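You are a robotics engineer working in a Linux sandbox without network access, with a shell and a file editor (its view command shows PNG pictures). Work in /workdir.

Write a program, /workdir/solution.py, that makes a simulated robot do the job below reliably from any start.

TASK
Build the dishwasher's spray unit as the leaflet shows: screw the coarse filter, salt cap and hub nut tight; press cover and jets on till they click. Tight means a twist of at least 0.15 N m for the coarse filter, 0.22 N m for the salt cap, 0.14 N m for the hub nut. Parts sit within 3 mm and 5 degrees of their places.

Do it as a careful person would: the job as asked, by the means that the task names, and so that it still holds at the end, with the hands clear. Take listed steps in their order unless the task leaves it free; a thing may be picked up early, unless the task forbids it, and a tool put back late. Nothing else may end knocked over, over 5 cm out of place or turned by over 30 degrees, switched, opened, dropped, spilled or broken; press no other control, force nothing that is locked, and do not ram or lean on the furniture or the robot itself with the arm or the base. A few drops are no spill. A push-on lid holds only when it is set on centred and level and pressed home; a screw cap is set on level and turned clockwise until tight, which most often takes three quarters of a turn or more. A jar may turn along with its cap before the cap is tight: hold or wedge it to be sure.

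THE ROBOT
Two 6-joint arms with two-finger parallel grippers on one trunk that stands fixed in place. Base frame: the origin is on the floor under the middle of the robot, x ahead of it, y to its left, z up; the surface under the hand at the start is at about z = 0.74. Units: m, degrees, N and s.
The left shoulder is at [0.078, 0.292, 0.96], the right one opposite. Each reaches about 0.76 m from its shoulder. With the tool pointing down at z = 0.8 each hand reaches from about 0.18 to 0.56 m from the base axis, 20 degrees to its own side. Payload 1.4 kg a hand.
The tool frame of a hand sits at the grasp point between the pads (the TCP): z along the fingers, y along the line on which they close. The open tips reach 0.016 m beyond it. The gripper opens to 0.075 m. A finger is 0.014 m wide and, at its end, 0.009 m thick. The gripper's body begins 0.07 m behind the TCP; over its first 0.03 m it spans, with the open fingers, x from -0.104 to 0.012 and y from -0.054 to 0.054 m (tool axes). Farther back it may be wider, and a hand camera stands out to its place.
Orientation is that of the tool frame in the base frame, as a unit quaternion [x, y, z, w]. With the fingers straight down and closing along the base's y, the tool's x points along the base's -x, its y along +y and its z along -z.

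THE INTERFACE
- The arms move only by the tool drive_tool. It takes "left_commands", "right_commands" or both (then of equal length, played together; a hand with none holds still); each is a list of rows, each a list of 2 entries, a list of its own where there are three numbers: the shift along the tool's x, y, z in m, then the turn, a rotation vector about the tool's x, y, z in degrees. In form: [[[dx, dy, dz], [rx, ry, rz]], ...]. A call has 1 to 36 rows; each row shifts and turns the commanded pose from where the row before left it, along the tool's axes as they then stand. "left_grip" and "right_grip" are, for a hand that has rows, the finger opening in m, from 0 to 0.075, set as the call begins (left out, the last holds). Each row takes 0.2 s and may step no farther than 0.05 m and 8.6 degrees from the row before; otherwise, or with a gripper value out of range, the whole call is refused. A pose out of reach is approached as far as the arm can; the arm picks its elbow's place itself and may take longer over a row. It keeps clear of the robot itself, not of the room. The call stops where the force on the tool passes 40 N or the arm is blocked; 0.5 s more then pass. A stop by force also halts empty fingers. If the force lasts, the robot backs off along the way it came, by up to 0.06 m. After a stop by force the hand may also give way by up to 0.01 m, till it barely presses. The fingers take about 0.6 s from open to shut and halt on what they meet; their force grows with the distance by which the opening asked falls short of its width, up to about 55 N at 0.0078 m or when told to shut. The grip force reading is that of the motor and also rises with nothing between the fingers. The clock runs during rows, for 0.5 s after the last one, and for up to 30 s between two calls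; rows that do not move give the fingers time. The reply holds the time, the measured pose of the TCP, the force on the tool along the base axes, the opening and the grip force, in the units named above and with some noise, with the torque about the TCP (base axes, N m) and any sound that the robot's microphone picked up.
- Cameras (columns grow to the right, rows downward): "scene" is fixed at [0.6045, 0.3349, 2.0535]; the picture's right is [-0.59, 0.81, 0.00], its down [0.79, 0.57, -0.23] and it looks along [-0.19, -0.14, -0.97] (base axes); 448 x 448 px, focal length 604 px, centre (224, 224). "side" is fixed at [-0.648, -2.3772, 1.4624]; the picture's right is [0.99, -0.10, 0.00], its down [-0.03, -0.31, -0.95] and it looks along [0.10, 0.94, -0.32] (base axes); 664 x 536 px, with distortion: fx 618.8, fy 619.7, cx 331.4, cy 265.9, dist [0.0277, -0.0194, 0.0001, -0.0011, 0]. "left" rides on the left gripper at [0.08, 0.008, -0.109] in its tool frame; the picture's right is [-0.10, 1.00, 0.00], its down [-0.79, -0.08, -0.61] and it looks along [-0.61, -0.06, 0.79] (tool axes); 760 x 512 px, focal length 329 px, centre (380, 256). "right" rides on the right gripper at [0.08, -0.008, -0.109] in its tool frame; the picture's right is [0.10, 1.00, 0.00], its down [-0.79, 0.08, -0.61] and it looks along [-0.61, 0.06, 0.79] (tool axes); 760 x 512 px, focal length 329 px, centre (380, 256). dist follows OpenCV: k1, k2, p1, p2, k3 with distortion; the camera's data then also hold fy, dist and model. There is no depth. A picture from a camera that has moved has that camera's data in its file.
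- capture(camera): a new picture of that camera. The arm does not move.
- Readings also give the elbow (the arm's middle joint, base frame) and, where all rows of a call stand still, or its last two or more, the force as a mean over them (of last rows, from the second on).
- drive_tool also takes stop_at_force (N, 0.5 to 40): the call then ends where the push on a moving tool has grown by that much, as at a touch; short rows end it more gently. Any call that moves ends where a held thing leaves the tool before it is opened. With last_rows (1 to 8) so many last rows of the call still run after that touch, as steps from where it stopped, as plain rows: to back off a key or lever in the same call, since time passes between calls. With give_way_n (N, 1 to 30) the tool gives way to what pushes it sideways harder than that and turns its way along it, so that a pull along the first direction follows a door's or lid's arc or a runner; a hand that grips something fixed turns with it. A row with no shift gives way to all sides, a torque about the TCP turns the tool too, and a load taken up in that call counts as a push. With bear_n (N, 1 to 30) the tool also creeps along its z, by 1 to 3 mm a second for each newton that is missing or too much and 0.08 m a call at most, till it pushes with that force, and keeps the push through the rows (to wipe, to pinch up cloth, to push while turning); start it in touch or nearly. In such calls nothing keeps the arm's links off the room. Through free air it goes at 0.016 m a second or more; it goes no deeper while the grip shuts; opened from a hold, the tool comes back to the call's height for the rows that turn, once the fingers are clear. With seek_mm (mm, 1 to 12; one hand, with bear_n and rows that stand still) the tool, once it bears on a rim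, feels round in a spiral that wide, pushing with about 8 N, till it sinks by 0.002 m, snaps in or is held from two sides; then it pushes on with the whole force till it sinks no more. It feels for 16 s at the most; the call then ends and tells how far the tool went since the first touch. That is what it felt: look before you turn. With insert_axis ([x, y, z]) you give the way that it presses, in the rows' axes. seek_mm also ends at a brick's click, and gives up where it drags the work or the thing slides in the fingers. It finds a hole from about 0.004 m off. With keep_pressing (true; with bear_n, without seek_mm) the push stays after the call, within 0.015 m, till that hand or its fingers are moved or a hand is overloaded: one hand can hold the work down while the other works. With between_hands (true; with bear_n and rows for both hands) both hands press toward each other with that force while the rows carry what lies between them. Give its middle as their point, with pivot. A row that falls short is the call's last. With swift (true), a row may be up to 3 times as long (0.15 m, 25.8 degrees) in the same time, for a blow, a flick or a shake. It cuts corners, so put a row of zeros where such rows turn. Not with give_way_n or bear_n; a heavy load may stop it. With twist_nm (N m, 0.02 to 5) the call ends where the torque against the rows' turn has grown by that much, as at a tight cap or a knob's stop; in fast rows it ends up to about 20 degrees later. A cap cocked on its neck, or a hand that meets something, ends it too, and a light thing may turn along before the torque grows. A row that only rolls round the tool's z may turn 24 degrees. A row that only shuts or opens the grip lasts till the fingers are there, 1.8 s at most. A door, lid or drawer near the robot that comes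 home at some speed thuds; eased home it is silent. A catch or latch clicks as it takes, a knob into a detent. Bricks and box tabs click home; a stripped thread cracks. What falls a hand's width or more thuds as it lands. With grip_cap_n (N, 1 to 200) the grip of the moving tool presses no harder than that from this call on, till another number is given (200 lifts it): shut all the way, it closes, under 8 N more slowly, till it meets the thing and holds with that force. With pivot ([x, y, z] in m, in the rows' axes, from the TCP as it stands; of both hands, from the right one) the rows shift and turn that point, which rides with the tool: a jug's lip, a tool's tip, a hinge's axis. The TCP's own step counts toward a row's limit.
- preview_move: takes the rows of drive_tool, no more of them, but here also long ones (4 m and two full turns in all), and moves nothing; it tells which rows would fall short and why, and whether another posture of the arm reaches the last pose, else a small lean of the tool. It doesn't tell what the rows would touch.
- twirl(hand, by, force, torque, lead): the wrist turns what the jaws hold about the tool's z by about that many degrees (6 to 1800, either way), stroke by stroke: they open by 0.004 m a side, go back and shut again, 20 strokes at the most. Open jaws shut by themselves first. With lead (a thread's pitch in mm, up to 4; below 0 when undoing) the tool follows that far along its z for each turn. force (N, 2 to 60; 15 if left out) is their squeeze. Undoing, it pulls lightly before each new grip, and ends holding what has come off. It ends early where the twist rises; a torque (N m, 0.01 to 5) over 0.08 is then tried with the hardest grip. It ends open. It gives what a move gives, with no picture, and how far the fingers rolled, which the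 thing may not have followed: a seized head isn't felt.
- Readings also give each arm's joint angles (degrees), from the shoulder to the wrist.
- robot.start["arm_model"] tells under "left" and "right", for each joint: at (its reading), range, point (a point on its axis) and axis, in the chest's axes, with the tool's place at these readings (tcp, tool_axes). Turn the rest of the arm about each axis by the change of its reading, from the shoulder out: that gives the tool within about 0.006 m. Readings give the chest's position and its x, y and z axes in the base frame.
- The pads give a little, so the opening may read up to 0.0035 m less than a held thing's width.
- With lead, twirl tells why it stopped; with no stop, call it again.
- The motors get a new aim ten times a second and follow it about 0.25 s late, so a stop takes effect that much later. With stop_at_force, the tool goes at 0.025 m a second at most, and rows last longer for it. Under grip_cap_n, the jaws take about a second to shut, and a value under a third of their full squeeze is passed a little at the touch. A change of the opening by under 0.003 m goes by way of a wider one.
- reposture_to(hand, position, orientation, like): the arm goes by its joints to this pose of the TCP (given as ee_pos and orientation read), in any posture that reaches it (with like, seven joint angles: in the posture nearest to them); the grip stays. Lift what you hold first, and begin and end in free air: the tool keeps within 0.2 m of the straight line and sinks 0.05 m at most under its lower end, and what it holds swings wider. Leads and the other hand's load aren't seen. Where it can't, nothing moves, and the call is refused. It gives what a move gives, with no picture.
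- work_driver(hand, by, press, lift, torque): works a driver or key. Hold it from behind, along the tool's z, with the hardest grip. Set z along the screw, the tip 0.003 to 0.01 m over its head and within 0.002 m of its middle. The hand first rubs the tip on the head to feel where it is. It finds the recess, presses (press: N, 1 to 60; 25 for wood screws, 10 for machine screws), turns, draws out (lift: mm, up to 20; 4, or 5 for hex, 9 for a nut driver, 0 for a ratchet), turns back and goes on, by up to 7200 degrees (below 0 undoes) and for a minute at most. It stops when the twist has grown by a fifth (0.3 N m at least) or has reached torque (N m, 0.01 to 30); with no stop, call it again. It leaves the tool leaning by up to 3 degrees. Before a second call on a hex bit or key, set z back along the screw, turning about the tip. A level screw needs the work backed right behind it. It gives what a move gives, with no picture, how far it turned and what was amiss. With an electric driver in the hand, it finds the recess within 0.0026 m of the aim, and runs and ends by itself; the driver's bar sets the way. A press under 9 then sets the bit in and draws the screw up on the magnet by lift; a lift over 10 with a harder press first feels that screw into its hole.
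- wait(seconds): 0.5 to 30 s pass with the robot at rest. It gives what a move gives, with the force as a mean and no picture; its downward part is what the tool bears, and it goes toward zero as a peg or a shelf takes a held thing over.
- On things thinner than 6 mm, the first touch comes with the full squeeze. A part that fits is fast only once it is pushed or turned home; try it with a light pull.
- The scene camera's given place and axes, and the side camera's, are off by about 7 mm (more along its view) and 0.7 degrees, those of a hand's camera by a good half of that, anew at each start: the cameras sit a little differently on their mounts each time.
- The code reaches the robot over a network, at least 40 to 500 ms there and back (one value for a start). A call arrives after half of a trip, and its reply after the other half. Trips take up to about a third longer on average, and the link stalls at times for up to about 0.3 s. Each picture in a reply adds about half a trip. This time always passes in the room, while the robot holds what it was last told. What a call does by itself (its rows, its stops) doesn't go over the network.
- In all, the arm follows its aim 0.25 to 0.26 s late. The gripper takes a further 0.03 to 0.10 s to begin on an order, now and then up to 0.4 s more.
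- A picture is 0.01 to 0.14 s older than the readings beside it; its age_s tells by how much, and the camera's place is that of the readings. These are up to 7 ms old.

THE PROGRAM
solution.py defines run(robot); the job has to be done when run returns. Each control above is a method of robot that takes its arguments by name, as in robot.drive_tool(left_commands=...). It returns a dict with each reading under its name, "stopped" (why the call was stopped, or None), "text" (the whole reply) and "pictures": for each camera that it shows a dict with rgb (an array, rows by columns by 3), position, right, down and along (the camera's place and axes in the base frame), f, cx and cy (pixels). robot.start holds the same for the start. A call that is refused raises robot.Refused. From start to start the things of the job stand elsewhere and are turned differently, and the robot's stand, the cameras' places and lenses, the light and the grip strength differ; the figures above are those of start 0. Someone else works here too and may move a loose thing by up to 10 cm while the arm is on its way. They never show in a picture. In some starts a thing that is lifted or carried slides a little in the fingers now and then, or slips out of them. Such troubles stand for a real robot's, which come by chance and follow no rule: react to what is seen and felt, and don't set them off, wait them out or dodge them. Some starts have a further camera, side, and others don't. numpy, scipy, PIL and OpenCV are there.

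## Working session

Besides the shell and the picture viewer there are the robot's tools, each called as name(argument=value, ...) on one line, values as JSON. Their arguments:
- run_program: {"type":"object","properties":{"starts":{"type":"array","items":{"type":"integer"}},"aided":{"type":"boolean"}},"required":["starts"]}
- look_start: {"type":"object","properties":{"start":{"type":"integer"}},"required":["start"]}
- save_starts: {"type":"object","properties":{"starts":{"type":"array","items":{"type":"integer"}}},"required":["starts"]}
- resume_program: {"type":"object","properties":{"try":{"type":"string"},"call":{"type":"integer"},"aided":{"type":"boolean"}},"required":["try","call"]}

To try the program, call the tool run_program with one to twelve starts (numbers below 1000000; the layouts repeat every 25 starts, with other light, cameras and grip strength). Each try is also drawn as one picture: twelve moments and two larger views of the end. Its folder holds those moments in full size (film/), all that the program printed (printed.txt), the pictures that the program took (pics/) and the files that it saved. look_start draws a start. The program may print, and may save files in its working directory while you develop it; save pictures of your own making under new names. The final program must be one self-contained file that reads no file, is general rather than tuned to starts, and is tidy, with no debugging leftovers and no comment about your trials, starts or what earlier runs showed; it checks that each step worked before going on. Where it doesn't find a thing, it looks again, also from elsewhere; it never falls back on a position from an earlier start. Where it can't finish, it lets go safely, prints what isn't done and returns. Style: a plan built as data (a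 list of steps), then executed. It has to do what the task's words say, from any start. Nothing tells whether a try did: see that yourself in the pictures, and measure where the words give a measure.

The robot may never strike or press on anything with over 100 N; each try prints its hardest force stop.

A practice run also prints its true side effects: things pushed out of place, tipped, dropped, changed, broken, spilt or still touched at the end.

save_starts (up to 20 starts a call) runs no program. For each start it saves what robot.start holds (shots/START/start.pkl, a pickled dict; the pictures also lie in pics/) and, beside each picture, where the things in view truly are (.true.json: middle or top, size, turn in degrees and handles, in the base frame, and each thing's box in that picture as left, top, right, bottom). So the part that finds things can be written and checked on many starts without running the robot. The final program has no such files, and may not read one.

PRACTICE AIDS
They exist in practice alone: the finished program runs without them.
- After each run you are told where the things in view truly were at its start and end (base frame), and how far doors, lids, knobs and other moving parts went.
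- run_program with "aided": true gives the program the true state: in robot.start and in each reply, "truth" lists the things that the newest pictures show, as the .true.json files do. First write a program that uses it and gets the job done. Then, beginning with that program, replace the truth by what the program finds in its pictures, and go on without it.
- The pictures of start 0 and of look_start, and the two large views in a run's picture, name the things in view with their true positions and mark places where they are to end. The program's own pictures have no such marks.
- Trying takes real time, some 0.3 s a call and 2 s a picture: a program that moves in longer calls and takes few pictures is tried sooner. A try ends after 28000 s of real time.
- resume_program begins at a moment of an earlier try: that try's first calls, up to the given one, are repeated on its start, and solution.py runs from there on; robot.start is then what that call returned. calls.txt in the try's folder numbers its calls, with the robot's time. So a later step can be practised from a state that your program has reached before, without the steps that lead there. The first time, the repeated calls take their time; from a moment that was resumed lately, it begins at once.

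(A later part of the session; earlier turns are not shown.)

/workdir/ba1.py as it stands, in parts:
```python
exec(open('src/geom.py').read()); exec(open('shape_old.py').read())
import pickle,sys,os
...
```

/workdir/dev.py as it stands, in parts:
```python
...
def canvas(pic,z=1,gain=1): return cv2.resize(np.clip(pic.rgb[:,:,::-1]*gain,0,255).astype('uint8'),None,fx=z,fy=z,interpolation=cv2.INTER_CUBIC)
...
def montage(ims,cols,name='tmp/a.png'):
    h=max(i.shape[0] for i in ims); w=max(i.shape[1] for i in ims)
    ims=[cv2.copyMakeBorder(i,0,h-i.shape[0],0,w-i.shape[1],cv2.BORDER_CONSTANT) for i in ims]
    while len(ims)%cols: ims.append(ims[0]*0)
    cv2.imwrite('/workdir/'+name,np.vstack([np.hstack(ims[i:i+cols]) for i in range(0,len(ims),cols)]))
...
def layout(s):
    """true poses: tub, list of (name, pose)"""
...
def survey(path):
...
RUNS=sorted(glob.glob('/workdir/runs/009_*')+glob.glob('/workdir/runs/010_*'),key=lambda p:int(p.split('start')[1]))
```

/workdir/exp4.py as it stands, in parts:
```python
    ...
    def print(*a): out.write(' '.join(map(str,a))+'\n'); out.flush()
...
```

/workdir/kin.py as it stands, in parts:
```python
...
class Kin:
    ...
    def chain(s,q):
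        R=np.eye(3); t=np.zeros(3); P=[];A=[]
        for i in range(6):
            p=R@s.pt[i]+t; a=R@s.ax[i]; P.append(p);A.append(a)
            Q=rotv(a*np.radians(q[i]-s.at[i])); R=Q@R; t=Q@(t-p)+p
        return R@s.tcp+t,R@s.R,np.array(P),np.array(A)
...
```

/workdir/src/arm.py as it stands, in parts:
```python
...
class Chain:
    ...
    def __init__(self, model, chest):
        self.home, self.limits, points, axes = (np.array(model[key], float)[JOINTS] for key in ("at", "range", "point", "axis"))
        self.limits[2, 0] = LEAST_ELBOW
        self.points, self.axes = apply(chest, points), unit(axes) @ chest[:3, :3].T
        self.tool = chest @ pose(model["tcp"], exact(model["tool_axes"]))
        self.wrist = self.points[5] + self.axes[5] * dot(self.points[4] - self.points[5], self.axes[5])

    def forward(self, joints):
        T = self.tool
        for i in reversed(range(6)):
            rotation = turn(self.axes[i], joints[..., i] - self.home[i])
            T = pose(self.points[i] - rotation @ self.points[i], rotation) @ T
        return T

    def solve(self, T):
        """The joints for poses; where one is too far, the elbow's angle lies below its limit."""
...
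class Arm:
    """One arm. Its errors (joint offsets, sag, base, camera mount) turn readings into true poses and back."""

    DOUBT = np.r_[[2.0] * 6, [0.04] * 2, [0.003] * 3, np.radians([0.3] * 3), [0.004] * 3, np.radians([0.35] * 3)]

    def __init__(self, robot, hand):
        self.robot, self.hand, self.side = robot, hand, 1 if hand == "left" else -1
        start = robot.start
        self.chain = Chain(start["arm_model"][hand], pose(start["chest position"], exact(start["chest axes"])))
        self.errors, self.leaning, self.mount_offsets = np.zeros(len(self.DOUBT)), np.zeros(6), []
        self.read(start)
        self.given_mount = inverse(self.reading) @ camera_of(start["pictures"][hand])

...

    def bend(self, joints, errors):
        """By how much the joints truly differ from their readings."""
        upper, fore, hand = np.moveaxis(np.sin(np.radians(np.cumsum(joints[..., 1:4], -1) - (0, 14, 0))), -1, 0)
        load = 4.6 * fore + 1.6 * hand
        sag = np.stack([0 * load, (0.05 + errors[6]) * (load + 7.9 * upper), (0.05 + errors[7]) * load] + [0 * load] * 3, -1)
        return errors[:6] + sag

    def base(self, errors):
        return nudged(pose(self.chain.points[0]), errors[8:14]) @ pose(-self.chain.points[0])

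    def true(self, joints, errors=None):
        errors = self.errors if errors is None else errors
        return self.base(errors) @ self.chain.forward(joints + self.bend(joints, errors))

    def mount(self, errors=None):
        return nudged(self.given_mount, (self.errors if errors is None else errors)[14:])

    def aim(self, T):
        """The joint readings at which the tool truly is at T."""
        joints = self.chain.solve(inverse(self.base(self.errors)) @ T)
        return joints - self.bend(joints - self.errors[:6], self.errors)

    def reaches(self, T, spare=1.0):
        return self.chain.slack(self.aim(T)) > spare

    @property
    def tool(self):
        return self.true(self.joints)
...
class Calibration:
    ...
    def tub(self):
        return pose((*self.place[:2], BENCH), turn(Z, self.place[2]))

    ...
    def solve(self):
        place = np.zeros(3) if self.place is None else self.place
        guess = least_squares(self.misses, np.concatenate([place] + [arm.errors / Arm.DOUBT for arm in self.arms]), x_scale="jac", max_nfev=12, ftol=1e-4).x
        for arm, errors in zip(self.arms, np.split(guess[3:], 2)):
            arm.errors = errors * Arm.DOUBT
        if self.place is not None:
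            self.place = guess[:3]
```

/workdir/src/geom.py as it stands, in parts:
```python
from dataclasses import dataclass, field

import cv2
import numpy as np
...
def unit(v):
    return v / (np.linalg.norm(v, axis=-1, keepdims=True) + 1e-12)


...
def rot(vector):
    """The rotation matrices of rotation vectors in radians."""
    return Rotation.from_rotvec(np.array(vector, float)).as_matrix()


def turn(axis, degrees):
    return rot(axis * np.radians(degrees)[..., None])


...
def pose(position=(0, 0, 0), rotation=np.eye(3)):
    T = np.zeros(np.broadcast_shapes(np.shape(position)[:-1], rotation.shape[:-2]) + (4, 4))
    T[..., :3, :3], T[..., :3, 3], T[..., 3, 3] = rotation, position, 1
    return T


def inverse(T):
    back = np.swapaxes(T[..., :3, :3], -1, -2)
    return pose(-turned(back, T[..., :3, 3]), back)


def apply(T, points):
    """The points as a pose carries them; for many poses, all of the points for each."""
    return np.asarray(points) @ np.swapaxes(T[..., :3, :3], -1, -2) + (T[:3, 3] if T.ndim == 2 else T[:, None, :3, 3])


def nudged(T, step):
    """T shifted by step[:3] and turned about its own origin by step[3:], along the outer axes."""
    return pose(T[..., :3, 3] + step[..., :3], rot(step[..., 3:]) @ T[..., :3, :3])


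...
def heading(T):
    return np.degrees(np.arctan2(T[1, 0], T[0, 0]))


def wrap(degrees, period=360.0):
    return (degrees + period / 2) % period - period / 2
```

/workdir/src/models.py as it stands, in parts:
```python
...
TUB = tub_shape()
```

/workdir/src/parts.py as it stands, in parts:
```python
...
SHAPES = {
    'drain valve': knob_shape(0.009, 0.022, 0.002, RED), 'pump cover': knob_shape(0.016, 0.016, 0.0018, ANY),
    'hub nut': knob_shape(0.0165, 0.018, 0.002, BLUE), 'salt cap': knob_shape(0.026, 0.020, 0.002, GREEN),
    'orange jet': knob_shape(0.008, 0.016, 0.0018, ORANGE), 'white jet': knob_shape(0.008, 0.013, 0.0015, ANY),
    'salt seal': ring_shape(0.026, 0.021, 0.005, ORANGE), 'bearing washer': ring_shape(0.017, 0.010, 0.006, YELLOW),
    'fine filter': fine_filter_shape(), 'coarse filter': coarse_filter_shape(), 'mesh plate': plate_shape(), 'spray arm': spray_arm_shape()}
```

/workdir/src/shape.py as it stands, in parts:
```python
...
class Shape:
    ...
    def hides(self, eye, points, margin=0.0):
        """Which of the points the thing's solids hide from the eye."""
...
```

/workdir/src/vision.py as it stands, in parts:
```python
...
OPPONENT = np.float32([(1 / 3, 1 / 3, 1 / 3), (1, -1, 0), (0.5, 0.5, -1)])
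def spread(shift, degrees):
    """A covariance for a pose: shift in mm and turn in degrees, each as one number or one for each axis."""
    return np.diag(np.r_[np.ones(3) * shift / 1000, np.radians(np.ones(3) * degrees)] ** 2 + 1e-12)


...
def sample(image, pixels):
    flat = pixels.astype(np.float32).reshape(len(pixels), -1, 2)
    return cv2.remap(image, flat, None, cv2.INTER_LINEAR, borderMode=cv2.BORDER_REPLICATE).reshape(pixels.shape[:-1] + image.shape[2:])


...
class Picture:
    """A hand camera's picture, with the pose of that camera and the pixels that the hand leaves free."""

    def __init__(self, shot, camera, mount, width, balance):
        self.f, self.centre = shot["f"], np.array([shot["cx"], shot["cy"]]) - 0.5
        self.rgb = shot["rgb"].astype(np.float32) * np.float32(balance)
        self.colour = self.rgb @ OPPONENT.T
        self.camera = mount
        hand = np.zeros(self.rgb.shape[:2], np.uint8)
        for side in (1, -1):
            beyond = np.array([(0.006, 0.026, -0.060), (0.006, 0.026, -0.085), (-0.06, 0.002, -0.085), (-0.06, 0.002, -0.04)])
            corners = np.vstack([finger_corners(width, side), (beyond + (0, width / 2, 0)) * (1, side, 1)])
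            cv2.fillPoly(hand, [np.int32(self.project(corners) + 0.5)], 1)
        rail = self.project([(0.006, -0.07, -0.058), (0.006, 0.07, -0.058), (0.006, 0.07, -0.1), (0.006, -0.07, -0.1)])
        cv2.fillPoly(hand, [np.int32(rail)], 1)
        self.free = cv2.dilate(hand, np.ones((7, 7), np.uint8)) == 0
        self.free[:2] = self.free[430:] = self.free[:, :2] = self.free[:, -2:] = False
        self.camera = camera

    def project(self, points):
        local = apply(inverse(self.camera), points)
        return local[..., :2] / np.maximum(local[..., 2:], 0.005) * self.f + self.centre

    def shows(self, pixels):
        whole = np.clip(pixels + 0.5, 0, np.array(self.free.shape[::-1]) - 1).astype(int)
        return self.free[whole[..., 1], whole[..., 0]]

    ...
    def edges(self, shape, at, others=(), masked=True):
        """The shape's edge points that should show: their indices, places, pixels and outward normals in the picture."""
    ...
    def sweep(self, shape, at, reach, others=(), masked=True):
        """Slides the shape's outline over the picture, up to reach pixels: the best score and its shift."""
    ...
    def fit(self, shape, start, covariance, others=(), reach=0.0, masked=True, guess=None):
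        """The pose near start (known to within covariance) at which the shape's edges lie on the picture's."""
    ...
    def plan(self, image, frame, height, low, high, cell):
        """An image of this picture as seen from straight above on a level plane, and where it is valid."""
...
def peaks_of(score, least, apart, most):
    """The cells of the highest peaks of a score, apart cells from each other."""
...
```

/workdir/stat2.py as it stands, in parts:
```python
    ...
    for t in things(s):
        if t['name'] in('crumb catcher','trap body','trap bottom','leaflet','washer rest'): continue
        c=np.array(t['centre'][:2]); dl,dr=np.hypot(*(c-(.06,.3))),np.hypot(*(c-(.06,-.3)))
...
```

```bash
cd /workdir && cat an1.py an2.py truth.py; ls runs; ls runs/009_start0/ runs/009_start0/pics | head -50
```

```text
from dev import *
out=[]
for path in RUNS:
    s=int(path.split('start')[1]); st,log,arms,cal=survey(path); tub,parts=layout(s)
    G=cal.tub@inverse(tub); parts=[(n,G@T) for n,T in parts if n in SHAPES]; E=[]
    for i,l in enumerate(log):
        a=arms[l['hand']]; p=Picture(l['shot'],a.true(l['joints'])@a.mount(),a.mount(),.075,(1,1,1))
        obs=[]
        f=p.fit(TUB,cal.tub,spread(8,1),reach=15); f=p.fit(TUB,cal.tub,spread(8,1),reach=4,guess=f.pose)
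        if f.good(.8,60): obs.append(('tub',tub,inverse(p.camera)@f.pose,f.information,f.share,f.count))
        for n,T in parts:
            oth=[(TUB,cal.tub)]+[(SHAPES[m],U) for m,U in parts if U is not T]
            k=len(p.edges(SHAPES[n],T,oth)[0])
            if k<.6*len(p.edges(SHAPES[n],T,(),False)[0]) or unit(p.camera[:3,3]-T[:3,3])[2]<.55: continue
            f=p.fit(SHAPES[n],T,spread((8,8,.1),(.1,.1,2 if n in('mesh plate','spray arm','coarse filter') else .1)),oth,reach=10)
            if f.count: obs.append((n,inverse(G)@T,inverse(p.camera)@f.pose,f.information,f.share,f.count)); E.append((n,f.share,*(difference(f.pose,T)[:2]*1000)))
        out.append(dict(s=s,i=i,hand=l['hand'],joints=l['joints'],camera=p.camera,G=G,obs=obs,f=l['f'],M=l['M']))
    e=np.array([x[1:] for x in E]); print(s,np.round(difference(cal.tub,tub)*[1000,1000,1000,57,57,57],1),len(e),'median',np.median(e,0),'sd',e.std(0),flush=True)
pickle.dump(out,open('tmp/an1.pkl','wb'))
for n in SHAPES:
    v=np.array([o[4:6] for p in out for o in p['obs'] if o[0]==n]); print(n,len(v),np.percentile(v[:,0],[5,25,50]),np.percentile(v[:,1],[5,50]))
from dev import *
data=pickle.load(open('tmp/an1.pkl','rb'))
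# true camera pose of each picture from the true things
def root(L):
    v,V=np.linalg.eigh(L); return (V*np.sqrt(np.maximum(v,0))).T
groups={}
for d in data:
    obs=[o for o in d['obs'] if o[4]>.75]
    if len(obs)<4: continue
    C0=inverse(d['G'])@d['camera']; W=[]
    for n,T,rel,L,_,_ in obs:
        N=np.linalg.inv(spread((.35,.35,.3),(.1,.1,.1) if n=='tub' else (1,1,1))); W.append(root(N-N@np.linalg.solve(L+N,N)))
    Ts,rels,W=np.array([o[1] for o in obs]),np.array([o[2] for o in obs]),np.array(W)
    r=least_squares(lambda x:turned(W,difference(nudged(C0,x)@rels,Ts)).ravel(),np.zeros(6),loss='soft_l1',f_scale=2,x_scale='jac')
    L=r.jac.T@r.jac; N=np.linalg.inv(spread(.4,.08))
    groups.setdefault((d['s'],d['hand']),[]).append((d['joints'],nudged(C0,r.x),root(N-N@np.linalg.solve(L+N,N))))
arms={}
for path in RUNS:
    s=int(path.split('start')[1]); st,log,A,cal=survey(path)
    for h in A: arms[s,h]=(A[h],cal.sightings[A[h]][0])
pickle.dump((groups,),open('tmp/an2.pkl','wb'))
names='dupper dfore dwrist dtool basepitch baseroll basex basez sag2u sag2f sag2h sag3f sag3h sag4 sag5 g1 g2 g3 g4 g5 g6'.split()
sig=np.array([.003]*4+[.02,.02,.01,.01]+[1.]*7+[.01]*6)
def model(a,q,e,y):
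    ch=a.chain; up,fo,ha=np.moveaxis(np.sin(np.radians(np.cumsum(q[:,1:4],-1)-(0,14,0))),-1,0); z=0*up
    b=e[:6]+np.stack([z,y[8]*up+y[9]*fo+y[10]*ha,y[11]*fo+y[12]*ha,y[13]*ha,y[14]*np.cos(np.radians(q[:,4])),z],-1)+y[15:21]*(q-(20,30,80,70,90,0))
    ext=[0*Z,0*Z,y[0]*unit(ch.points[2]-ch.points[1]),y[1]*unit(ch.points[3]-ch.points[2]),y[2]*unit(ch.wrist-ch.points[3]),y[3]*ch.tool[:3,2]]
    T=ch.tool; qq=q+b
    for i in reversed(range(6)):
        R=turn(ch.axes[i],qq[:,i]-ch.home[i]); T=pose(ext[i])@pose(ch.points[i]-R@ch.points[i],R)@T
    e=e.copy(); e[8]+=y[6]; e[10]+=y[7]; e[12]+=y[4]; e[11]+=y[5]*a.side
    return a.base(e)@T@a.mount(e)
keys=list(groups)
def res(k,x,y,raw=False):
    a,fing=arms[k]; q,C,W=map(np.array,zip(*groups[k])); e=x*Arm.DOUBT
    d=difference(model(a,q,e,y*sig),C)
    if raw: return d
    _,seen,Wf=map(np.array,zip(*fing))
    return np.r_[turned(W,d).ravel(),turned(Wf,difference(a.mount(e)@seen,pose())).ravel()*.5,x]
Arm.DOUBT=np.r_[[.6]*3,[2.2]*3,[1e-4]*2,[.015,.004,.004],np.radians([.3,.5,.3]),[.004,.0025,.0047],np.radians([.3]*3)]
for free in([4,5,6,7,8,9,11,13,14],):
    y=np.zeros(21); xs={k:np.zeros(20) for k in keys}
    for it in range(4):
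        H=np.eye(len(free)); g=y[free].copy(); st={}; tot=0
        for k in keys:
            r=res(k,xs[k],y); w=1/np.sqrt(np.sqrt(1+(r/2)**2)); tot+=np.sum(8*(np.sqrt(1+(r/2)**2)-1))
            Jx=np.array([(res(k,xs[k]+1e-4*v,y)-r)/1e-4 for v in np.eye(20)]).T*w[:,None]
            Jy=np.array([(res(k,xs[k],y+1e-4*np.eye(21)[j])-r)/1e-4 for j in free]).reshape(len(free),len(r)).T*w[:,None]
            Pj=np.linalg.pinv(Jx); Jy2=Jy-Jx@(Pj@Jy); H+=Jy2.T@Jy2; g+=Jy2.T@(r*w); st[k]=(Pj,Jy,r*w)
        dy=-np.linalg.solve(H,g) if free else np.zeros(0); y[free]+=dy
        for k in keys: Pj,Jy,r=st[k]; xs[k]=xs[k]-Pj@(r+Jy@dy)
    d=np.vstack([res(k,xs[k],y,True) for k in keys]); sd=np.sqrt(np.diag(np.linalg.inv(H))) if free else []
    print('cost %.0f'%tot,len(d),np.median(np.abs(d),0)*[1000,1000,1000,57,57,57],' '.join(f'{names[j]}={y[j]*sig[j]:.4f}({s*sig[j]:.4f})' for j,s in zip(free,sd)))
    E=np.array([xs[k]*Arm.DOUBT for k in keys])*np.r_[[1]*8,[1000]*3,[57]*3,[1000]*3,[57]*3]; print('  mean',E.mean(0)); print('  sd  ',E.std(0))
for k,e in zip(keys,E): print(k,np.delete(e,[6,7])[:12])
def err(k,q): a=arms[k][0]; e=xs[k]*Arm.DOUBT; return ((model(a,q[None],e,y*sig)@inverse(a.mount(e)))[0]-a.chain.forward(q))[:3,3]*1000
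d=np.array([err(k,arms[k][0].chain.home)*(1,arms[k][0].side,1) for k in keys]); print('start',d.mean(0),d.std(0))
for q in([0,10,90,80,90,0],[15,10,90,80,90,15],[0,30,90,60,90,0],[15,30,90,60,90,15],[30,30,90,60,90,30],[0,45,60,75,90,0],[0,30,100,40,90,0]):
    d=np.array([err(k,np.array(q,float))*(1,arms[k][0].side,1) for k in keys]); print(q,d.mean(0),d.std(0))
for h in('left','right'):
    I=[i for i,k in enumerate(keys) if k[1]==h]; A=np.c_[E[I,:6],np.ones(len(I))]; c=np.linalg.lstsq(A,E[I,8:11],rcond=None)[0]; print(h,c.T,(A@c-E[I,8:11]).std(0))
import json,glob,pickle,numpy as np
def things(s):
    out={}
    for f in glob.glob(f'shots/{s}/pics/*.true.json'):
        for t in json.load(open(f))['things']:
            out[(t['name'],tuple(t['centre']))]=t
    return list(out.values())
003_start22
004_start0
005_start0
006_start0
007_start0
008_start0
009_start0
009_start22
010_start10
010_start11
010_start12
010_start15
010_start16
010_start2
010_start20
010_start23
010_start3
010_start5
010_start7
010_start8
runs/009_start0/:
calls.txt
film
film.png
log.pkl
pics
printed.txt
solution.py

runs/009_start0/pics:
000_left.json
000_left.png
000_right.json
000_right.png
000_scene.json
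000_scene.png
000_side.json
000_side.png
001_left.json
001_left.png
002_right.json
002_right.png
006_left.json
006_left.png
009_left.json
009_left.png
011_left.json
011_left.png
014_left.json
014_left.png
017_left.json
017_left.png
020_left.json
020_left.png
022_left.json
022_left.png
025_left.json
025_left.png
027_left.json
027_left.png
031_right.json
031_right.png
035_right.json
035_right.png
037_right.json
037_right.png
040_right.json
040_right.png
042_right.json
042_right.png
```

View /workdir/start0/pics/000_scene.png

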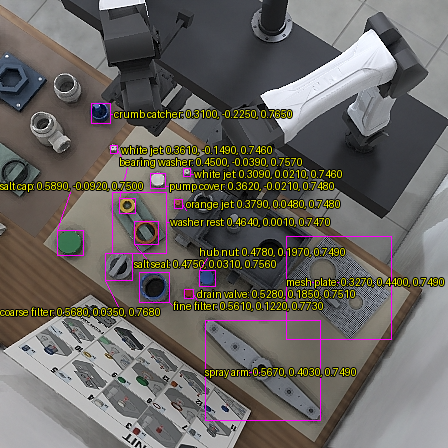

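View /workdir/start0/pics/000_left.png

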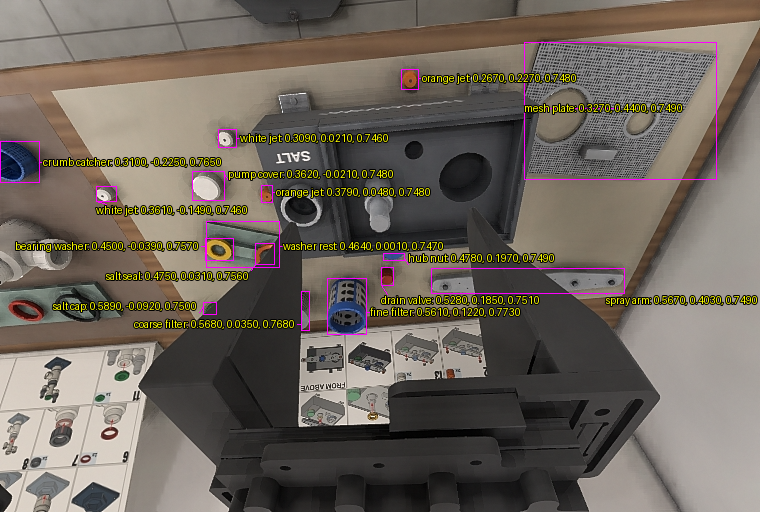

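```bash
cd /workdir && python3 - <<'E'
import re
s=open('src/arm.py').read()
a=s.index('    DOUBT = np.r_'); b=s.index('    def __init__(self, robot, hand):')
s=s[:a]+'''    DOUBT = np.r_[[0.4] * 3, [2.2] * 3, [0.0015] * 3, np.radians([0.15, 0.3, 0.2]), [0.004] * 3, np.radians([0.3] * 3)]
    EASY = np.array([0.0, 30, 90, 60, 90, 0])

'''+s[b:]
a=s.index('    def bend(self'); b=s.index('    def reaches(self')
s=s[:a]+'''    def bend(self, joints, errors):
        """By how much the joints truly differ from their readings: their offsets, and the sag under the arm's weight."""
        slopes = np.concatenate([np.cumsum(joints[..., 1:4], -1) - (0, 14, 0), 90 - joints[..., 4:5]], -1)
        return errors[:6] + np.sin(np.radians(slopes)) @ np.diag([0, 0.55, 0.25, 0.9, 0.4, 0])[1:5]

    def base(self, errors):
        """Where the arm is truly mounted, given that its readings are nearly right in an easy posture."""
        lean = rot(errors[9:12] + (0, -0.0168, 0))
        read, bent = self.chain.forward(np.array([self.EASY, self.EASY + self.bend(self.EASY, errors)]))[:, :3, 3]
        return pose(read - lean @ bent + errors[6:9] + (-0.0006, 0, 0.0016), lean)

    def true(self, joints, errors=None):
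        base, errors = (self.stand, self.errors) if errors is None else (self.base(errors), errors)
        return base @ self.chain.forward(joints + self.bend(joints, errors))

    def mount(self, errors=None):
        return nudged(self.given_mount, (self.errors if errors is None else errors)[12:])

    def calibrate(self, errors):
        self.errors, self.stand = errors, self.base(errors)

    def aim(self, T):
        """The joint readings at which the tool truly is at T."""
        joints = self.chain.solve(inverse(self.stand) @ T)
        return joints - self.bend(joints - self.errors[:6], self.errors)

'''+s[b:]
s=s.replace("        self.errors, self.leaning, self.mount_offsets = np.zeros(len(self.DOUBT)), np.zeros(6), []\n","        self.leaning, self.mount_offsets = np.zeros(6), []\n        self.calibrate(np.zeros(len(self.DOUBT)))\n")
s=s.replace("            arm.errors = errors * Arm.DOUBT\n","            arm.calibrate(errors * Arm.DOUBT)\n")
open('src/arm.py','w').write(s)
E
time python3 an1.py
```

```text
0 [ 0.2 -0.2  0.   0.   0.   0.2] 72 median [ 0.91  0.64 -0.15] sd [0.09 1.02 1.14]
2 [0.4 0.2 0.  0.  0.  0. ] 101 median [ 0.95  0.66 -0.97] sd [0.09 1.51 1.7 ]
3 [0.9 0.7 0.  0.  0.  0.1] 62 median [ 0.94  0.11 -0.37] sd [0.09 1.07 1.72]
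5 [ 0.7  0.8  0.   0.   0.  -0.1] 96 median [ 0.94  0.28 -0.51] sd [0.09 1.05 1.17]
7 [ 0.8 -0.4  0.   0.   0.   0.1] 90 median [ 0.92  0.5  -0.53] sd [0.12 2.98 3.03]
8 [-0.1  1.4  0.   0.   0.   0.4] 66 median [ 0.95  0.58 -1.24] sd [0.1  1.42 1.98]
10 [0.1 0.3 0.  0.  0.  0.3] 76 median [ 0.92  0.27 -0.4 ] sd [0.11 0.99 1.01]
11 [ 0.1 -0.3  0.   0.   0.   0.1] 99 median [ 0.94  0.07 -0.31] sd [0.07 1.19 1.1 ]
12 [-0.2  1.3  0.   0.   0.  -0.1] 76 median [ 0.91  0.21 -0.35] sd [0.08 0.84 1.3 ]
15 [ 0.2 -0.2  0.   0.   0.   0.1] 97 median [ 0.94  0.46 -0.63] sd [0.09 0.94 1.29]
16 [0.3 0.9 0.  0.  0.  0.3] 77 median [ 0.93  0.36 -0.88] sd [0.09 1.2  1.32]
20 [0.4 0.1 0.  0.  0.  0.1] 80 median [ 0.9   0.71 -0.53] sd [0.11 1.41 1.74]
22 [ 1.8  0.1  0.   0.   0.  -0.3] 63 median [ 0.88  0.01 -0.68] sd [0.11 1.72 1.33]
23 [0.3 1.2 0.  0.  0.  0. ] 91 median [ 0.92  0.65 -0.16] sd [0.08 1.32 0.99]
drain valve 89 [1. 1. 1.] [44.8 70. ]
pump cover 89 [0.73 0.83 0.89] [42. 57.]
hub nut 77 [0.91 0.98 1.  ] [52. 66.]
salt cap 65 [0.89 0.94 0.98] [40.6 60. ]
orange jet 166 [0.88 1.   1.  ] [45. 70.]
white jet 149 [0.73 0.83 0.9 ] [49.4 62. ]
salt seal 94 [0.76 0.88 0.97] [59.9 92. ]
bearing washer 85 [0.71 0.8  0.85] [61.4 84. ]
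fine filter 92 [0.76 0.84 0.93] [69.55 97.5 ]
coarse filter 100 [0.75 0.8  0.84] [ 80.95 119.  ]
mesh plate 70 [0.7  0.79 0.82] [137.45 191.  ]
spray arm 70 [0.7  0.79 0.83] [ 97.8 128. ]
real	3m1.687s
user	2m56.501s
sys	0m0.536s
```

```bash
cd /workdir && cat > an3.py <<'E'
from dev import *
D=[]
for path in RUNS:
    s=int(path.split('start')[1]); t=time.process_time(); st,log,arms,cal=survey(path); tub,parts=layout(s); t=time.process_time()-t
    G=cal.tub@inverse(tub)
    D.append(dict(s=s,tub=cal.tub,parts=[(n,G@T) for n,T in parts],views=[(l['hand'],l['shot'],arms[l['hand']].true(l['joints'])@arms[l['hand']].mount(),arms[l['hand']].mount(),l['tag']) for l in log]))
    print(s,round(t,1),end='; ')
pickle.dump(D,open('tmp/views.pkl','wb'))
ims=[]
for d in D:
    for h in('left','right'):
        v=[v for v in d['views'] if v[0]==h][-2]
        ims.append(cv2.resize(v[1]['rgb'][:300,:,::-1],None,fx=.5,fy=.5,interpolation=cv2.INTER_AREA))
montage(ims,4)
E
python3 an3.py
```

```text
0 1.4; 2 1.1; 3 1.2; 5 1.4; 7 1.6; 8 1.5; 10 1.9; 11 1.7; 12 1.8; 15 1.9; 16 1.4; 20 1.4; 22 1.5; 23 1.8; 
```

View /workdir/tmp/a.png

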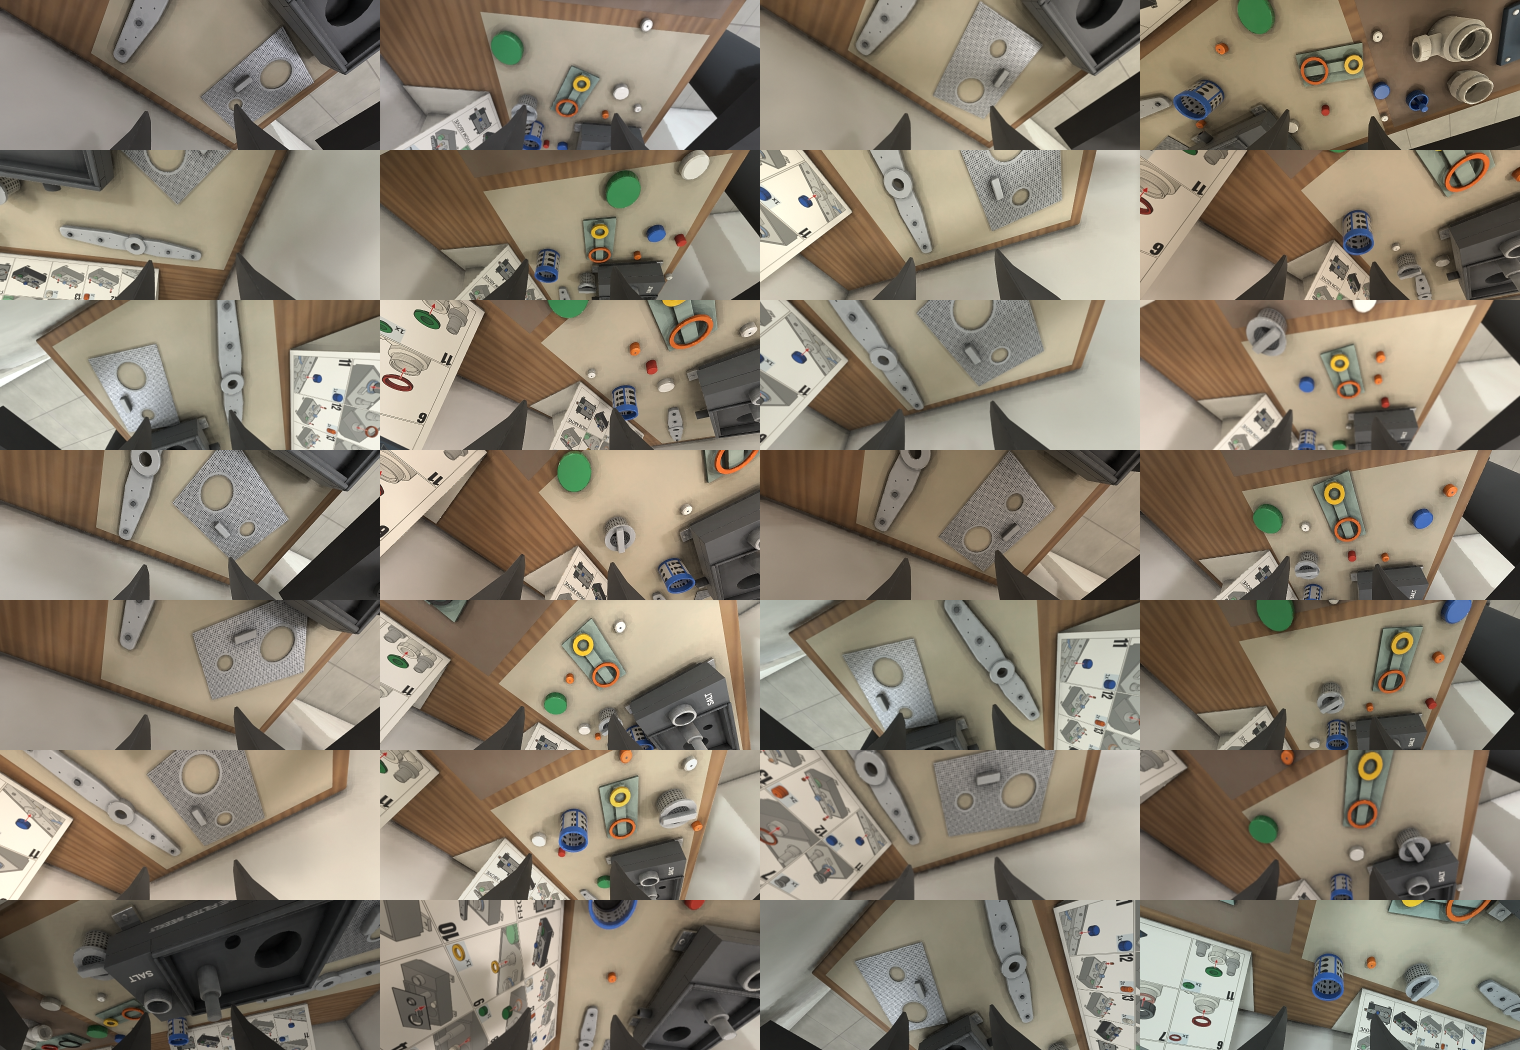

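```bash
cd /workdir && cat > an4.py <<'E'
from dev import *
D=pickle.load(open('tmp/views.pkl','rb'))
def ring(r,z,n=16): a=np.arange(n)*2*np.pi/n; return np.c_[r*np.cos(a),r*np.sin(a),[z]*n]
FACE={'drain valve':ring(.005,.022),'pump cover':ring(.01,.016),'hub nut':ring(.011,.018),'salt cap':ring(.016,.02),'orange jet':ring(.0048,.016),'white jet':ring(.0048,.013),
'salt seal':ring(.0235,.005),'bearing washer':ring(.0135,.006),'fine filter':ring(.026,.066),'coarse filter':ring(.023,.0454),'spray arm':np.array([(x,0,.014) for x in(-.115,-.09,-.05,-.04,.04,.05,.09,.115)]),'mesh plate':np.array([(x,y,.003) for x in(-.08,0,.08) for y in(-.055,.04,.055)]),'washer rest':np.array([(x,y,.005) for x in(-.05,0,.05) for y in(-.024,.024)])}
R={}
for d in D:
    for h,shot,C,M,tag in d['views']:
        p=Picture(shot,C,M,.075,(1,1,1)); rgb=cv2.blur(p.rgb,(3,3))
        p.camera=M; px=np.vstack([p.project(np.array([(x,s*(.0375+.001),z) for x in np.linspace(-.012,.002,6) for z in np.linspace(-.04,-.005,12)])) for s in(1,-1)]); p.camera=C
        fing=np.median(sample(rgb,px[:,None])[:,0],0)
        g=np.array([(x,y,0) for x in np.arange(-.12,.2,.01) for y in np.arange(-.28,.28,.01)]); P=apply(d['tub'],g); px=p.project(P); ok=p.shows(px)&~TUB.hides(apply(inverse(d['tub']),C[:3,3]),g,.01)
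        mat=np.median(sample(rgb,px[ok][:,None])[:,0],0)
        R.setdefault('fingers',[]).append((fing,fing,mat,d['s'],h));R.setdefault('mat',[]).append((mat,fing,mat,d['s'],h))
        for n,T in d['parts']:
            if n not in FACE: continue
            oth=[(TUB,d['tub'])]+[(SHAPES[m],U) for m,U in d['parts'] if U is not T and m in SHAPES]
            if unit(C[:3,3]-T[:3,3])[2]<.55: continue
            if n in SHAPES:
                if len(p.edges(SHAPES[n],T,oth)[0])<.75*len(p.edges(SHAPES[n],T,(),False)[0]): continue
                f=p.fit(SHAPES[n],T,spread((8,8,.1),(.1,.1,2)),oth,reach=10); T=f.pose
            px=p.project(apply(T,FACE[n]))
            if p.shows(px).mean()>.8: R.setdefault(n,[]).append((np.median(sample(rgb,px[:,None])[:,0],0),fing,mat,d['s'],h))
pickle.dump(R,open('tmp/an4.pkl','wb'))
for n,v in R.items():
    c,f,m=(np.array([x[k] for x in v]) for k in range(3))
    def ch(c): return np.c_[(c[:,0]-c[:,1])/c.sum(1),((c[:,0]+c[:,1])/2-c[:,2])/c.sum(1)]
    print('%-15s'%n,len(c),np.median(c,0),'L',np.percentile(c.mean(1),[1,99]),'L/mat',np.percentile(c.mean(1)/m.mean(1),[1,50,99]))
    for nm,w in(('raw',c),('fing',c/f),('mat',c/m*(1.115,1.02,.865))): print('      ',nm,(np.percentile(ch(w),[1,50,99],axis=0).T*100).round(1).tolist(),end='')
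    print()
E
time python3 an4.py
```

```text
fingers         229 [54.01 52.28 47.66] L [38.26 69.69] L/mat [0.29 0.37 0.46]
       raw [[-2.3, 1.6, 4.1], [-0.2, 3.7, 7.3]]       fing [[0.0, 0.0, 0.0], [0.0, 0.0, 0.0]]       mat [[0.6, 2.0, 3.8], [2.2, 4.1, 7.0]]
mat             229 [153.9  141.91 120.87] L [104.06 175.78] L/mat [1. 1. 1.]
       raw [[-0.8, 2.8, 5.4], [2.6, 6.5, 9.6]]       fing [[-0.6, 1.1, 2.5], [-0.2, 2.8, 4.7]]       mat [[3.2, 3.2, 3.2], [6.7, 6.7, 6.7]]
drain valve     80 [180.9   63.97  50.12] L [ 73.09 130.27] L/mat [0.58 0.71 0.81]
       raw [[31.4, 38.9, 43.0], [19.6, 24.2, 27.4]]       fing [[30.4, 36.4, 39.4], [17.8, 21.4, 23.1]]       mat [[33.1, 38.9, 42.3], [21.0, 24.4, 26.2]]
mesh plate      44 [125.54 122.12 117.85] L [ 87.99 169.23] L/mat [0.74 0.91 1.16]
       raw [[-2.4, 0.5, 2.7], [-1.5, 1.5, 4.7]]       fing [[-1.4, -1.0, -0.3], [-3.8, -2.0, -1.2]]       mat [[-0.0, 1.2, 2.4], [0.8, 2.4, 4.7]]
pump cover      83 [213.08 210.65 196.51] L [117.76 254.15] L/mat [0.83 1.49 1.82]
       raw [[-1.8, 1.2, 3.6], [0.0, 2.7, 6.6]]       fing [[-2.9, -0.3, 1.1], [-4.9, -0.7, 1.4]]       mat [[-0.7, 1.6, 2.8], [-0.5, 3.4, 5.8]]
orange jet      148 [209.82 117.32  58.61] L [ 71.06 177.45] L/mat [0.55 0.9  1.28]
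       raw [[12.6, 23.7, 30.0], [15.1, 27.2, 33.5]]       fing [[10.1, 21.4, 28.5], [10.4, 24.7, 31.8]]       mat [[13.6, 23.9, 31.3], [14.6, 27.2, 33.8]]
white jet       144 [232.61 224.35 207.72] L [154.45 253.8 ] L/mat [1.13 1.51 1.8 ]
       raw [[-1.8, 1.1, 3.3], [-0.2, 2.6, 5.9]]       fing [[-2.8, -0.5, 0.8], [-5.0, -1.0, 1.4]]       mat [[-0.8, 1.4, 2.9], [-1.1, 3.0, 6.1]]
salt seal       80 [198.48 104.8   51.94] L [ 94.99 150.95] L/mat [0.73 0.85 1.03]
       raw [[16.6, 26.4, 31.5], [18.6, 26.9, 31.5]]       fing [[15.5, 23.8, 28.1], [16.8, 24.3, 29.4]]       mat [[18.7, 26.4, 31.1], [19.5, 26.8, 31.5]]
coarse filter   84 [150.07 148.34 146.06] L [112.73 211.96] L/mat [0.77 1.04 1.34]
       raw [[-3.0, 0.5, 2.4], [-2.2, 1.1, 4.5]]       fing [[-1.9, -1.3, -0.6], [-4.1, -2.8, -1.2]]       mat [[-0.0, 0.7, 1.8], [0.0, 1.4, 4.1]]
salt cap        60 [ 63.6  137.64  83.38] L [ 72.04 126.99] L/mat [0.53 0.67 0.83]
       raw [[-29.8, -26.5, -18.2], [2.3, 6.2, 9.2]]       fing [[-29.0, -27.1, -18.4], [1.2, 2.9, 4.0]]       mat [[-28.3, -26.4, -17.6], [4.6, 6.4, 7.9]]
washer rest     47 [129.56 129.2  111.38] L [ 92.64 163.59] L/mat [0.71 0.9  1.07]
       raw [[-4.1, -1.0, 4.3], [0.0, 5.1, 11.5]]       fing [[-4.9, -2.7, 3.4], [-2.3, 1.2, 7.9]]       mat [[-3.6, -0.9, 5.2], [1.8, 5.1, 11.3]]
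fine filter     68 [ 68.14  94.01 141.56] L [ 83.31 138.86] L/mat [0.59 0.73 0.99]
       raw [[-11.7, -8.4, -4.6], [-25.6, -20.0, -13.3]]       fing [[-11.3, -9.2, -6.3], [-29.6, -24.5, -19.7]]       mat [[-10.4, -8.0, -5.0], [-24.6, -20.2, -14.8]]
bearing washer  78 [232.36 191.9   62.36] L [125.22 199.91] L/mat [0.95 1.13 1.32]
       raw [[2.6, 8.8, 12.4], [21.3, 30.8, 36.1]]       fing [[-1.0, 6.9, 9.1], [17.1, 28.9, 34.5]]       mat [[1.8, 9.3, 11.7], [20.7, 30.9, 36.2]]
spray arm       32 [149.11 154.76 149.7 ] L [119.83 181.79] L/mat [0.98 1.12 1.27]
       raw [[-2.9, 0.2, 2.2], [-1.9, 1.0, 3.9]]       fing [[-1.8, -1.1, -0.4], [-3.4, -2.4, -1.7]]       mat [[0.2, 1.0, 2.7], [0.4, 1.4, 4.8]]
hub nut         74 [ 73.34 113.88 182.8 ] L [ 91.25 196.82] L/mat [0.65 0.88 1.27]
       raw [[-13.6, -10.8, -2.8], [-29.6, -24.2, -9.3]]       fing [[-13.3, -11.4, -5.4], [-32.7, -28.7, -16.0]]       mat [[-13.0, -10.7, -3.5], [-29.1, -24.6, -10.1]]
real	1m42.138s
user	1m40.375s
sys	0m0.608s
```

```bash
cd /workdir && python3 - <<'E'
s=open('src/vision.py').read()
s=s.replace('''    def __init__(self, shot, camera, mount, width, balance):
        self.f, self.centre = shot["f"], np.array([shot["cx"], shot["cy"]]) - 0.5
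        self.rgb = shot["rgb"].astype(np.float32) * np.float32(balance)
        self.colour = self.rgb @ OPPONENT.T
        self.camera = mount
        hand = np.zeros(self.rgb.shape[:2], np.uint8)
''','''    def __init__(self, shot, camera, mount, width):
        self.f, self.centre, self.camera = shot["f"], np.array([shot["cx"], shot["cy"]]) - 0.5, mount
        hand = np.zeros(shot["rgb"].shape[:2], np.uint8)
''')
s=s.replace('''        rail = self.project(''','''        grey = np.median(shot["rgb"][:380][hand[:380] > 0], 0) + 1
        self.rgb = shot["rgb"].astype(np.float32) * np.float32(grey.mean() / grey)
        self.colour = self.rgb @ OPPONENT.T
        rail = self.project(''')
s=s.replace('''"""A hand camera's picture, with the pose of that camera and the pixels that the hand leaves free."""''','''"""A hand camera's picture, white-balanced on the grey fingers, with that camera's pose and the pixels that they leave free."""''')
s+='''

def likeness(colour, paint):
    """From 0 to 1, how well colours match a paint; all whites and light greys count as one."""
    tint = colour[..., 1:] / (3 * colour[..., :1] + 10)
    if paint is PALE:
        return np.clip(0.7 - tint @ (15, 30), 0, 1) * np.clip(colour[..., 0] / 30 - 2.2, 0, 1) * (np.abs(tint).max(-1) < 0.08)
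    return np.clip(1.7 - np.linalg.norm(tint - paint, axis=-1) / 0.09, 0, 1)


@lru_cache(maxsize=None)
def stencil(kind, angle, cell):
    """A filter that weighs a part's top view against a band around it."""
    size = int(kind.radius / cell) + 8
    grid = np.stack([*np.mgrid[-size:size + 1, -size:size + 1] * cell, np.zeros((2 * size + 1,) * 2)], -1)
    inside = np.uint8(kind.shape.hides(100 * Z, grid.reshape(-1, 3) @ turn(Z, angle)).reshape(grid.shape[:2]))
    away = cv2.distanceTransform(1 - inside, cv2.DIST_L2, 3)
    band = (away > 1.5) & (away < 5)
    return np.float32(inside / inside.sum() - band / band.sum())


def candidates(picture, kind, frame, level):
    """Poses in the work area, standing at that level, at which the picture has a patch of the part's colour and form."""
    cell = 0.002 if kind.radius < 0.05 else 0.004
    colour, valid, points = picture.plan(cv2.blur(picture.colour, (3, 3)), frame, level + kind.face, *AREA, cell)
    match = np.float32((likeness(colour, kind.paint) - 0.5) * valid)
    scores = np.array([cv2.filter2D(match, -1, stencil(kind, angle, cell), borderType=cv2.BORDER_CONSTANT) for angle in kind.angles])
    for i, j in peaks_of(scores.max(0), 0.35, int(kind.radius / cell), 5):
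        likely = np.array(kind.angles)[scores[:, i, j] > 0.9 * scores[:, i, j].max()]
        yield [pose(points[i, j] - kind.face * Z, frame[:3, :3] @ turn(Z, angle)) for angle in likely], scores[:, i, j].max()
'''
open('src/vision.py','w').write(s)
s=open('src/geom.py').read()
s=s.replace("from dataclasses import dataclass, field\n","from dataclasses import dataclass\nfrom functools import lru_cache\n")
open('src/geom.py','w').write(s)
s=open('src/parts.py').read()
s+='''

PALE = None
AREA = (-0.19, -0.46), (0.30, 0.40)


@dataclass(frozen=True)
class Kind:
    name: str
    shape: Shape
    paint: tuple
    face: float
    radius: float
    angles: range = range(1)


KINDS = {k.name: k for k in (
    Kind("mesh plate", SHAPES["mesh plate"], PALE, 0.003, 0.115, range(0, 360, 10)),
    Kind("spray arm", SHAPES["spray arm"], PALE, 0.014, 0.150, range(0, 180, 5)),
    Kind("fine filter", SHAPES["fine filter"], (-0.09, -0.245), 0.066, 0.028),
    Kind("coarse filter", SHAPES["coarse filter"], PALE, 0.046, 0.028, range(0, 180, 12)),
    Kind("salt cap", SHAPES["salt cap"], (-0.26, 0.03), 0.020, 0.026),
    Kind("salt seal", SHAPES["salt seal"], (0.23, 0.24), 0.005, 0.026),
    Kind("bearing washer", SHAPES["bearing washer"], (0.065, 0.28), 0.006, 0.017),
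    Kind("hub nut", SHAPES["hub nut"], (-0.11, -0.27), 0.018, 0.0165),
    Kind("pump cover", SHAPES["pump cover"], PALE, 0.016, 0.016),
    Kind("drain valve", SHAPES["drain valve"], (0.37, 0.21), 0.022, 0.009),
    Kind("orange jet", SHAPES["orange jet"], (0.21, 0.24), 0.016, 0.008),
    Kind("white jet", SHAPES["white jet"], PALE, 0.013, 0.008))}
'''
open('src/parts.py','w').write(s)
E
cat > an5.py <<'E'
from dev import *
D=pickle.load(open('tmp/views.pkl','rb')); k0=int(sys.argv[1]); out=[]; vis=[]
cv2.setNumThreads(1)
for d in D[k0::2]:
    for vi,(h,shot,C,M,tag) in enumerate(d['views']):
        p=Picture(shot,C,M,.075)
        for n,K in KINDS.items():
            lev=.014 if n in('salt seal','bearing washer') else 0
            true=[T for m,T in d['parts'] if m==n]; hit=set()
            for starts,score in candidates(p,K,d['tub'],lev):
                oth=[(TUB,d['tub'])]
                at=max(starts,key=lambda at:p.sweep(K.shape,at,4,oth)[0]) if len(starts)>1 else starts[0]
                cov=spread((8,8,.1),(.1,.1,8 if len(K.angles)>1 else .1))
                f=p.fit(K.shape,at,cov,oth,reach=8)
                if len(K.angles)>1: f=p.fit(K.shape,at,cov,oth,reach=3,guess=f.pose)
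                e=[np.linalg.norm(T[:2,3]-f.pose[:2,3]) for T in true]; j=int(np.argmin(e)) if e else -1
                ok=j>=0 and e[j]<.008
                if ok and len(K.angles)>1: ok=abs(wrap(heading(true[j])-heading(f.pose),K.angles.stop))<6
                full=len(p.edges(K.shape,f.pose,(),False)[0])
                near=min(d['parts'],key=lambda x:np.linalg.norm(x[1][:2,3]-f.pose[:2,3]))
                out.append(dict(s=d['s'],v=vi,n=n,ok=ok,j=j,score=score,share=f.share,count=f.count,full=full,pose=f.pose,loc=(inverse(d['tub'])@f.pose)[:2,3],near=(near[0],np.linalg.norm(near[1][:2,3]-f.pose[:2,3])),dist=np.linalg.norm(C[:3,3]-f.pose[:3,3])))
pickle.dump(out,open(f'tmp/an5_{k0}.pkl','wb'))
E
export OMP_NUM_THREADS=1 OPENBLAS_NUM_THREADS=1; time (python3 an5.py 0 & python3 an5.py 1; wait)
cat > an6.py <<'E'
from dev import *
from collections import Counter
O=sum((pickle.load(open(f'tmp/an5_{k}.pkl','rb')) for k in(0,1)),[])
for n in KINDS:
    t=[o for o in O if o['n']==n and o['ok']]; f=[o for o in O if o['n']==n and not o['ok']]
    g=lambda o:o['share']>.66 and o['count']>.5*o['full']
    c=Counter((o['s'],o['j']) for o in t if g(o))
    print('%-14s true %d good %d parts %d min %d | score'%(n,len(t),sum(map(g,t)),len(c),min(c.values())),np.percentile([o['score'] for o in t if g(o)],[2,25,50]),'false',len(f),'good',sum(map(g,f)),Counter(o['near'][0] if o['near'][1]<.04 else tuple(np.round(o['loc']*50)*20) for o in f if g(o)).most_common(5),np.round(sorted(o['share'] for o in f if g(o))[-3:],2))
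E
python3 an6.py | sed 's/np.float64//g'
```

```text
mesh plate     true 73 good 64 parts 14 min 3 | score [0.49 0.6  0.69] false 45 good 0 [] []
spray arm      true 78 good 64 parts 14 min 2 | score [0.38 0.62 0.71] false 256 good 1 [(((40.0), (220.0)), 1)] [0.71]
fine filter    true 111 good 103 parts 15 min 2 | score [0.37 0.58 0.66] false 2 good 0 [] []
coarse filter  true 106 good 99 parts 14 min 4 | score [0.4  0.53 0.64] false 914 good 9 [(((-20.0), (200.0)), 2), (((40.0), (300.0)), 1), (((-20.0), (300.0)), 1), (((100.0), (220.0)), 1), (((40.0), (280.0)), 1)] [0.71 0.71 0.75]
salt cap       true 108 good 99 parts 16 min 1 | score [0.37 0.63 0.74] false 0 good 0 [] []
salt seal      true 130 good 111 parts 15 min 1 | score [0.52 0.84 0.93] false 1 good 0 [] []
bearing washer true 129 good 117 parts 16 min 1 | score [0.5  0.83 0.93] false 0 good 0 [] []
hub nut        true 118 good 116 parts 15 min 3 | score [0.38 0.68 0.79] false 425 good 0 [] []
pump cover     true 65 good 64 parts 14 min 1 | score [0.5  0.67 0.78] false 1073 good 118 [('salt seal', 21), ('washer rest', 6), ('coarse filter', 6), (((-80.0), (180.0)), 5), ('bearing washer', 5)] [0.92 0.92 0.97]
drain valve    true 203 good 189 parts 15 min 1 | score [0.35 0.59 0.71] false 23 good 3 [('drain valve', 3)] [1. 1. 1.]
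orange jet     true 291 good 274 parts 29 min 4 | score [0.39 0.61 0.78] false 453 good 6 [('orange jet', 4), ('washer rest', 1), ('drain valve', 1)] [1. 1. 1.]
white jet      true 104 good 103 parts 23 min 1 | score [0.6  0.74 0.86] false 1041 good 308 [('salt seal', 50), ('bearing washer', 40), ('coarse filter', 16), (((-80.0), (-80.0)), 15), (((80.0), (-80.0)), 14)] [1. 1. 1.]
real	5m2.079s
user	9m38.938s
sys	0m12.773s
```

```bash
cd /workdir && cat > an7.py <<'E'
from dev import *
D=pickle.load(open('tmp/views.pkl','rb')); ims=[]
for d,vi in ((D[0],4),(D[1],-2),(D[4],3),(D[7],-3),(D[10],-4),(D[13],5)):
    h,shot,C,M,tag=d['views'][vi]; p=Picture(shot,C,M,.075); c=cv2.blur(p.colour,(3,3))
    tint=c[...,1:]/(3*c[...,:1]+10)
    g=lambda a:cv2.cvtColor(np.uint8(np.clip(a,0,1)*255),cv2.COLOR_GRAY2BGR)
    ims+=[cv2.resize(i[:260],None,fx=.66,fy=.66,interpolation=cv2.INTER_AREA) for i in (canvas(p),g(likeness(c,PALE)),g(.5-(tint@(.5,1))*6))]
montage(ims,3)
E
python3 an7.py
```

```text
(no output)
```

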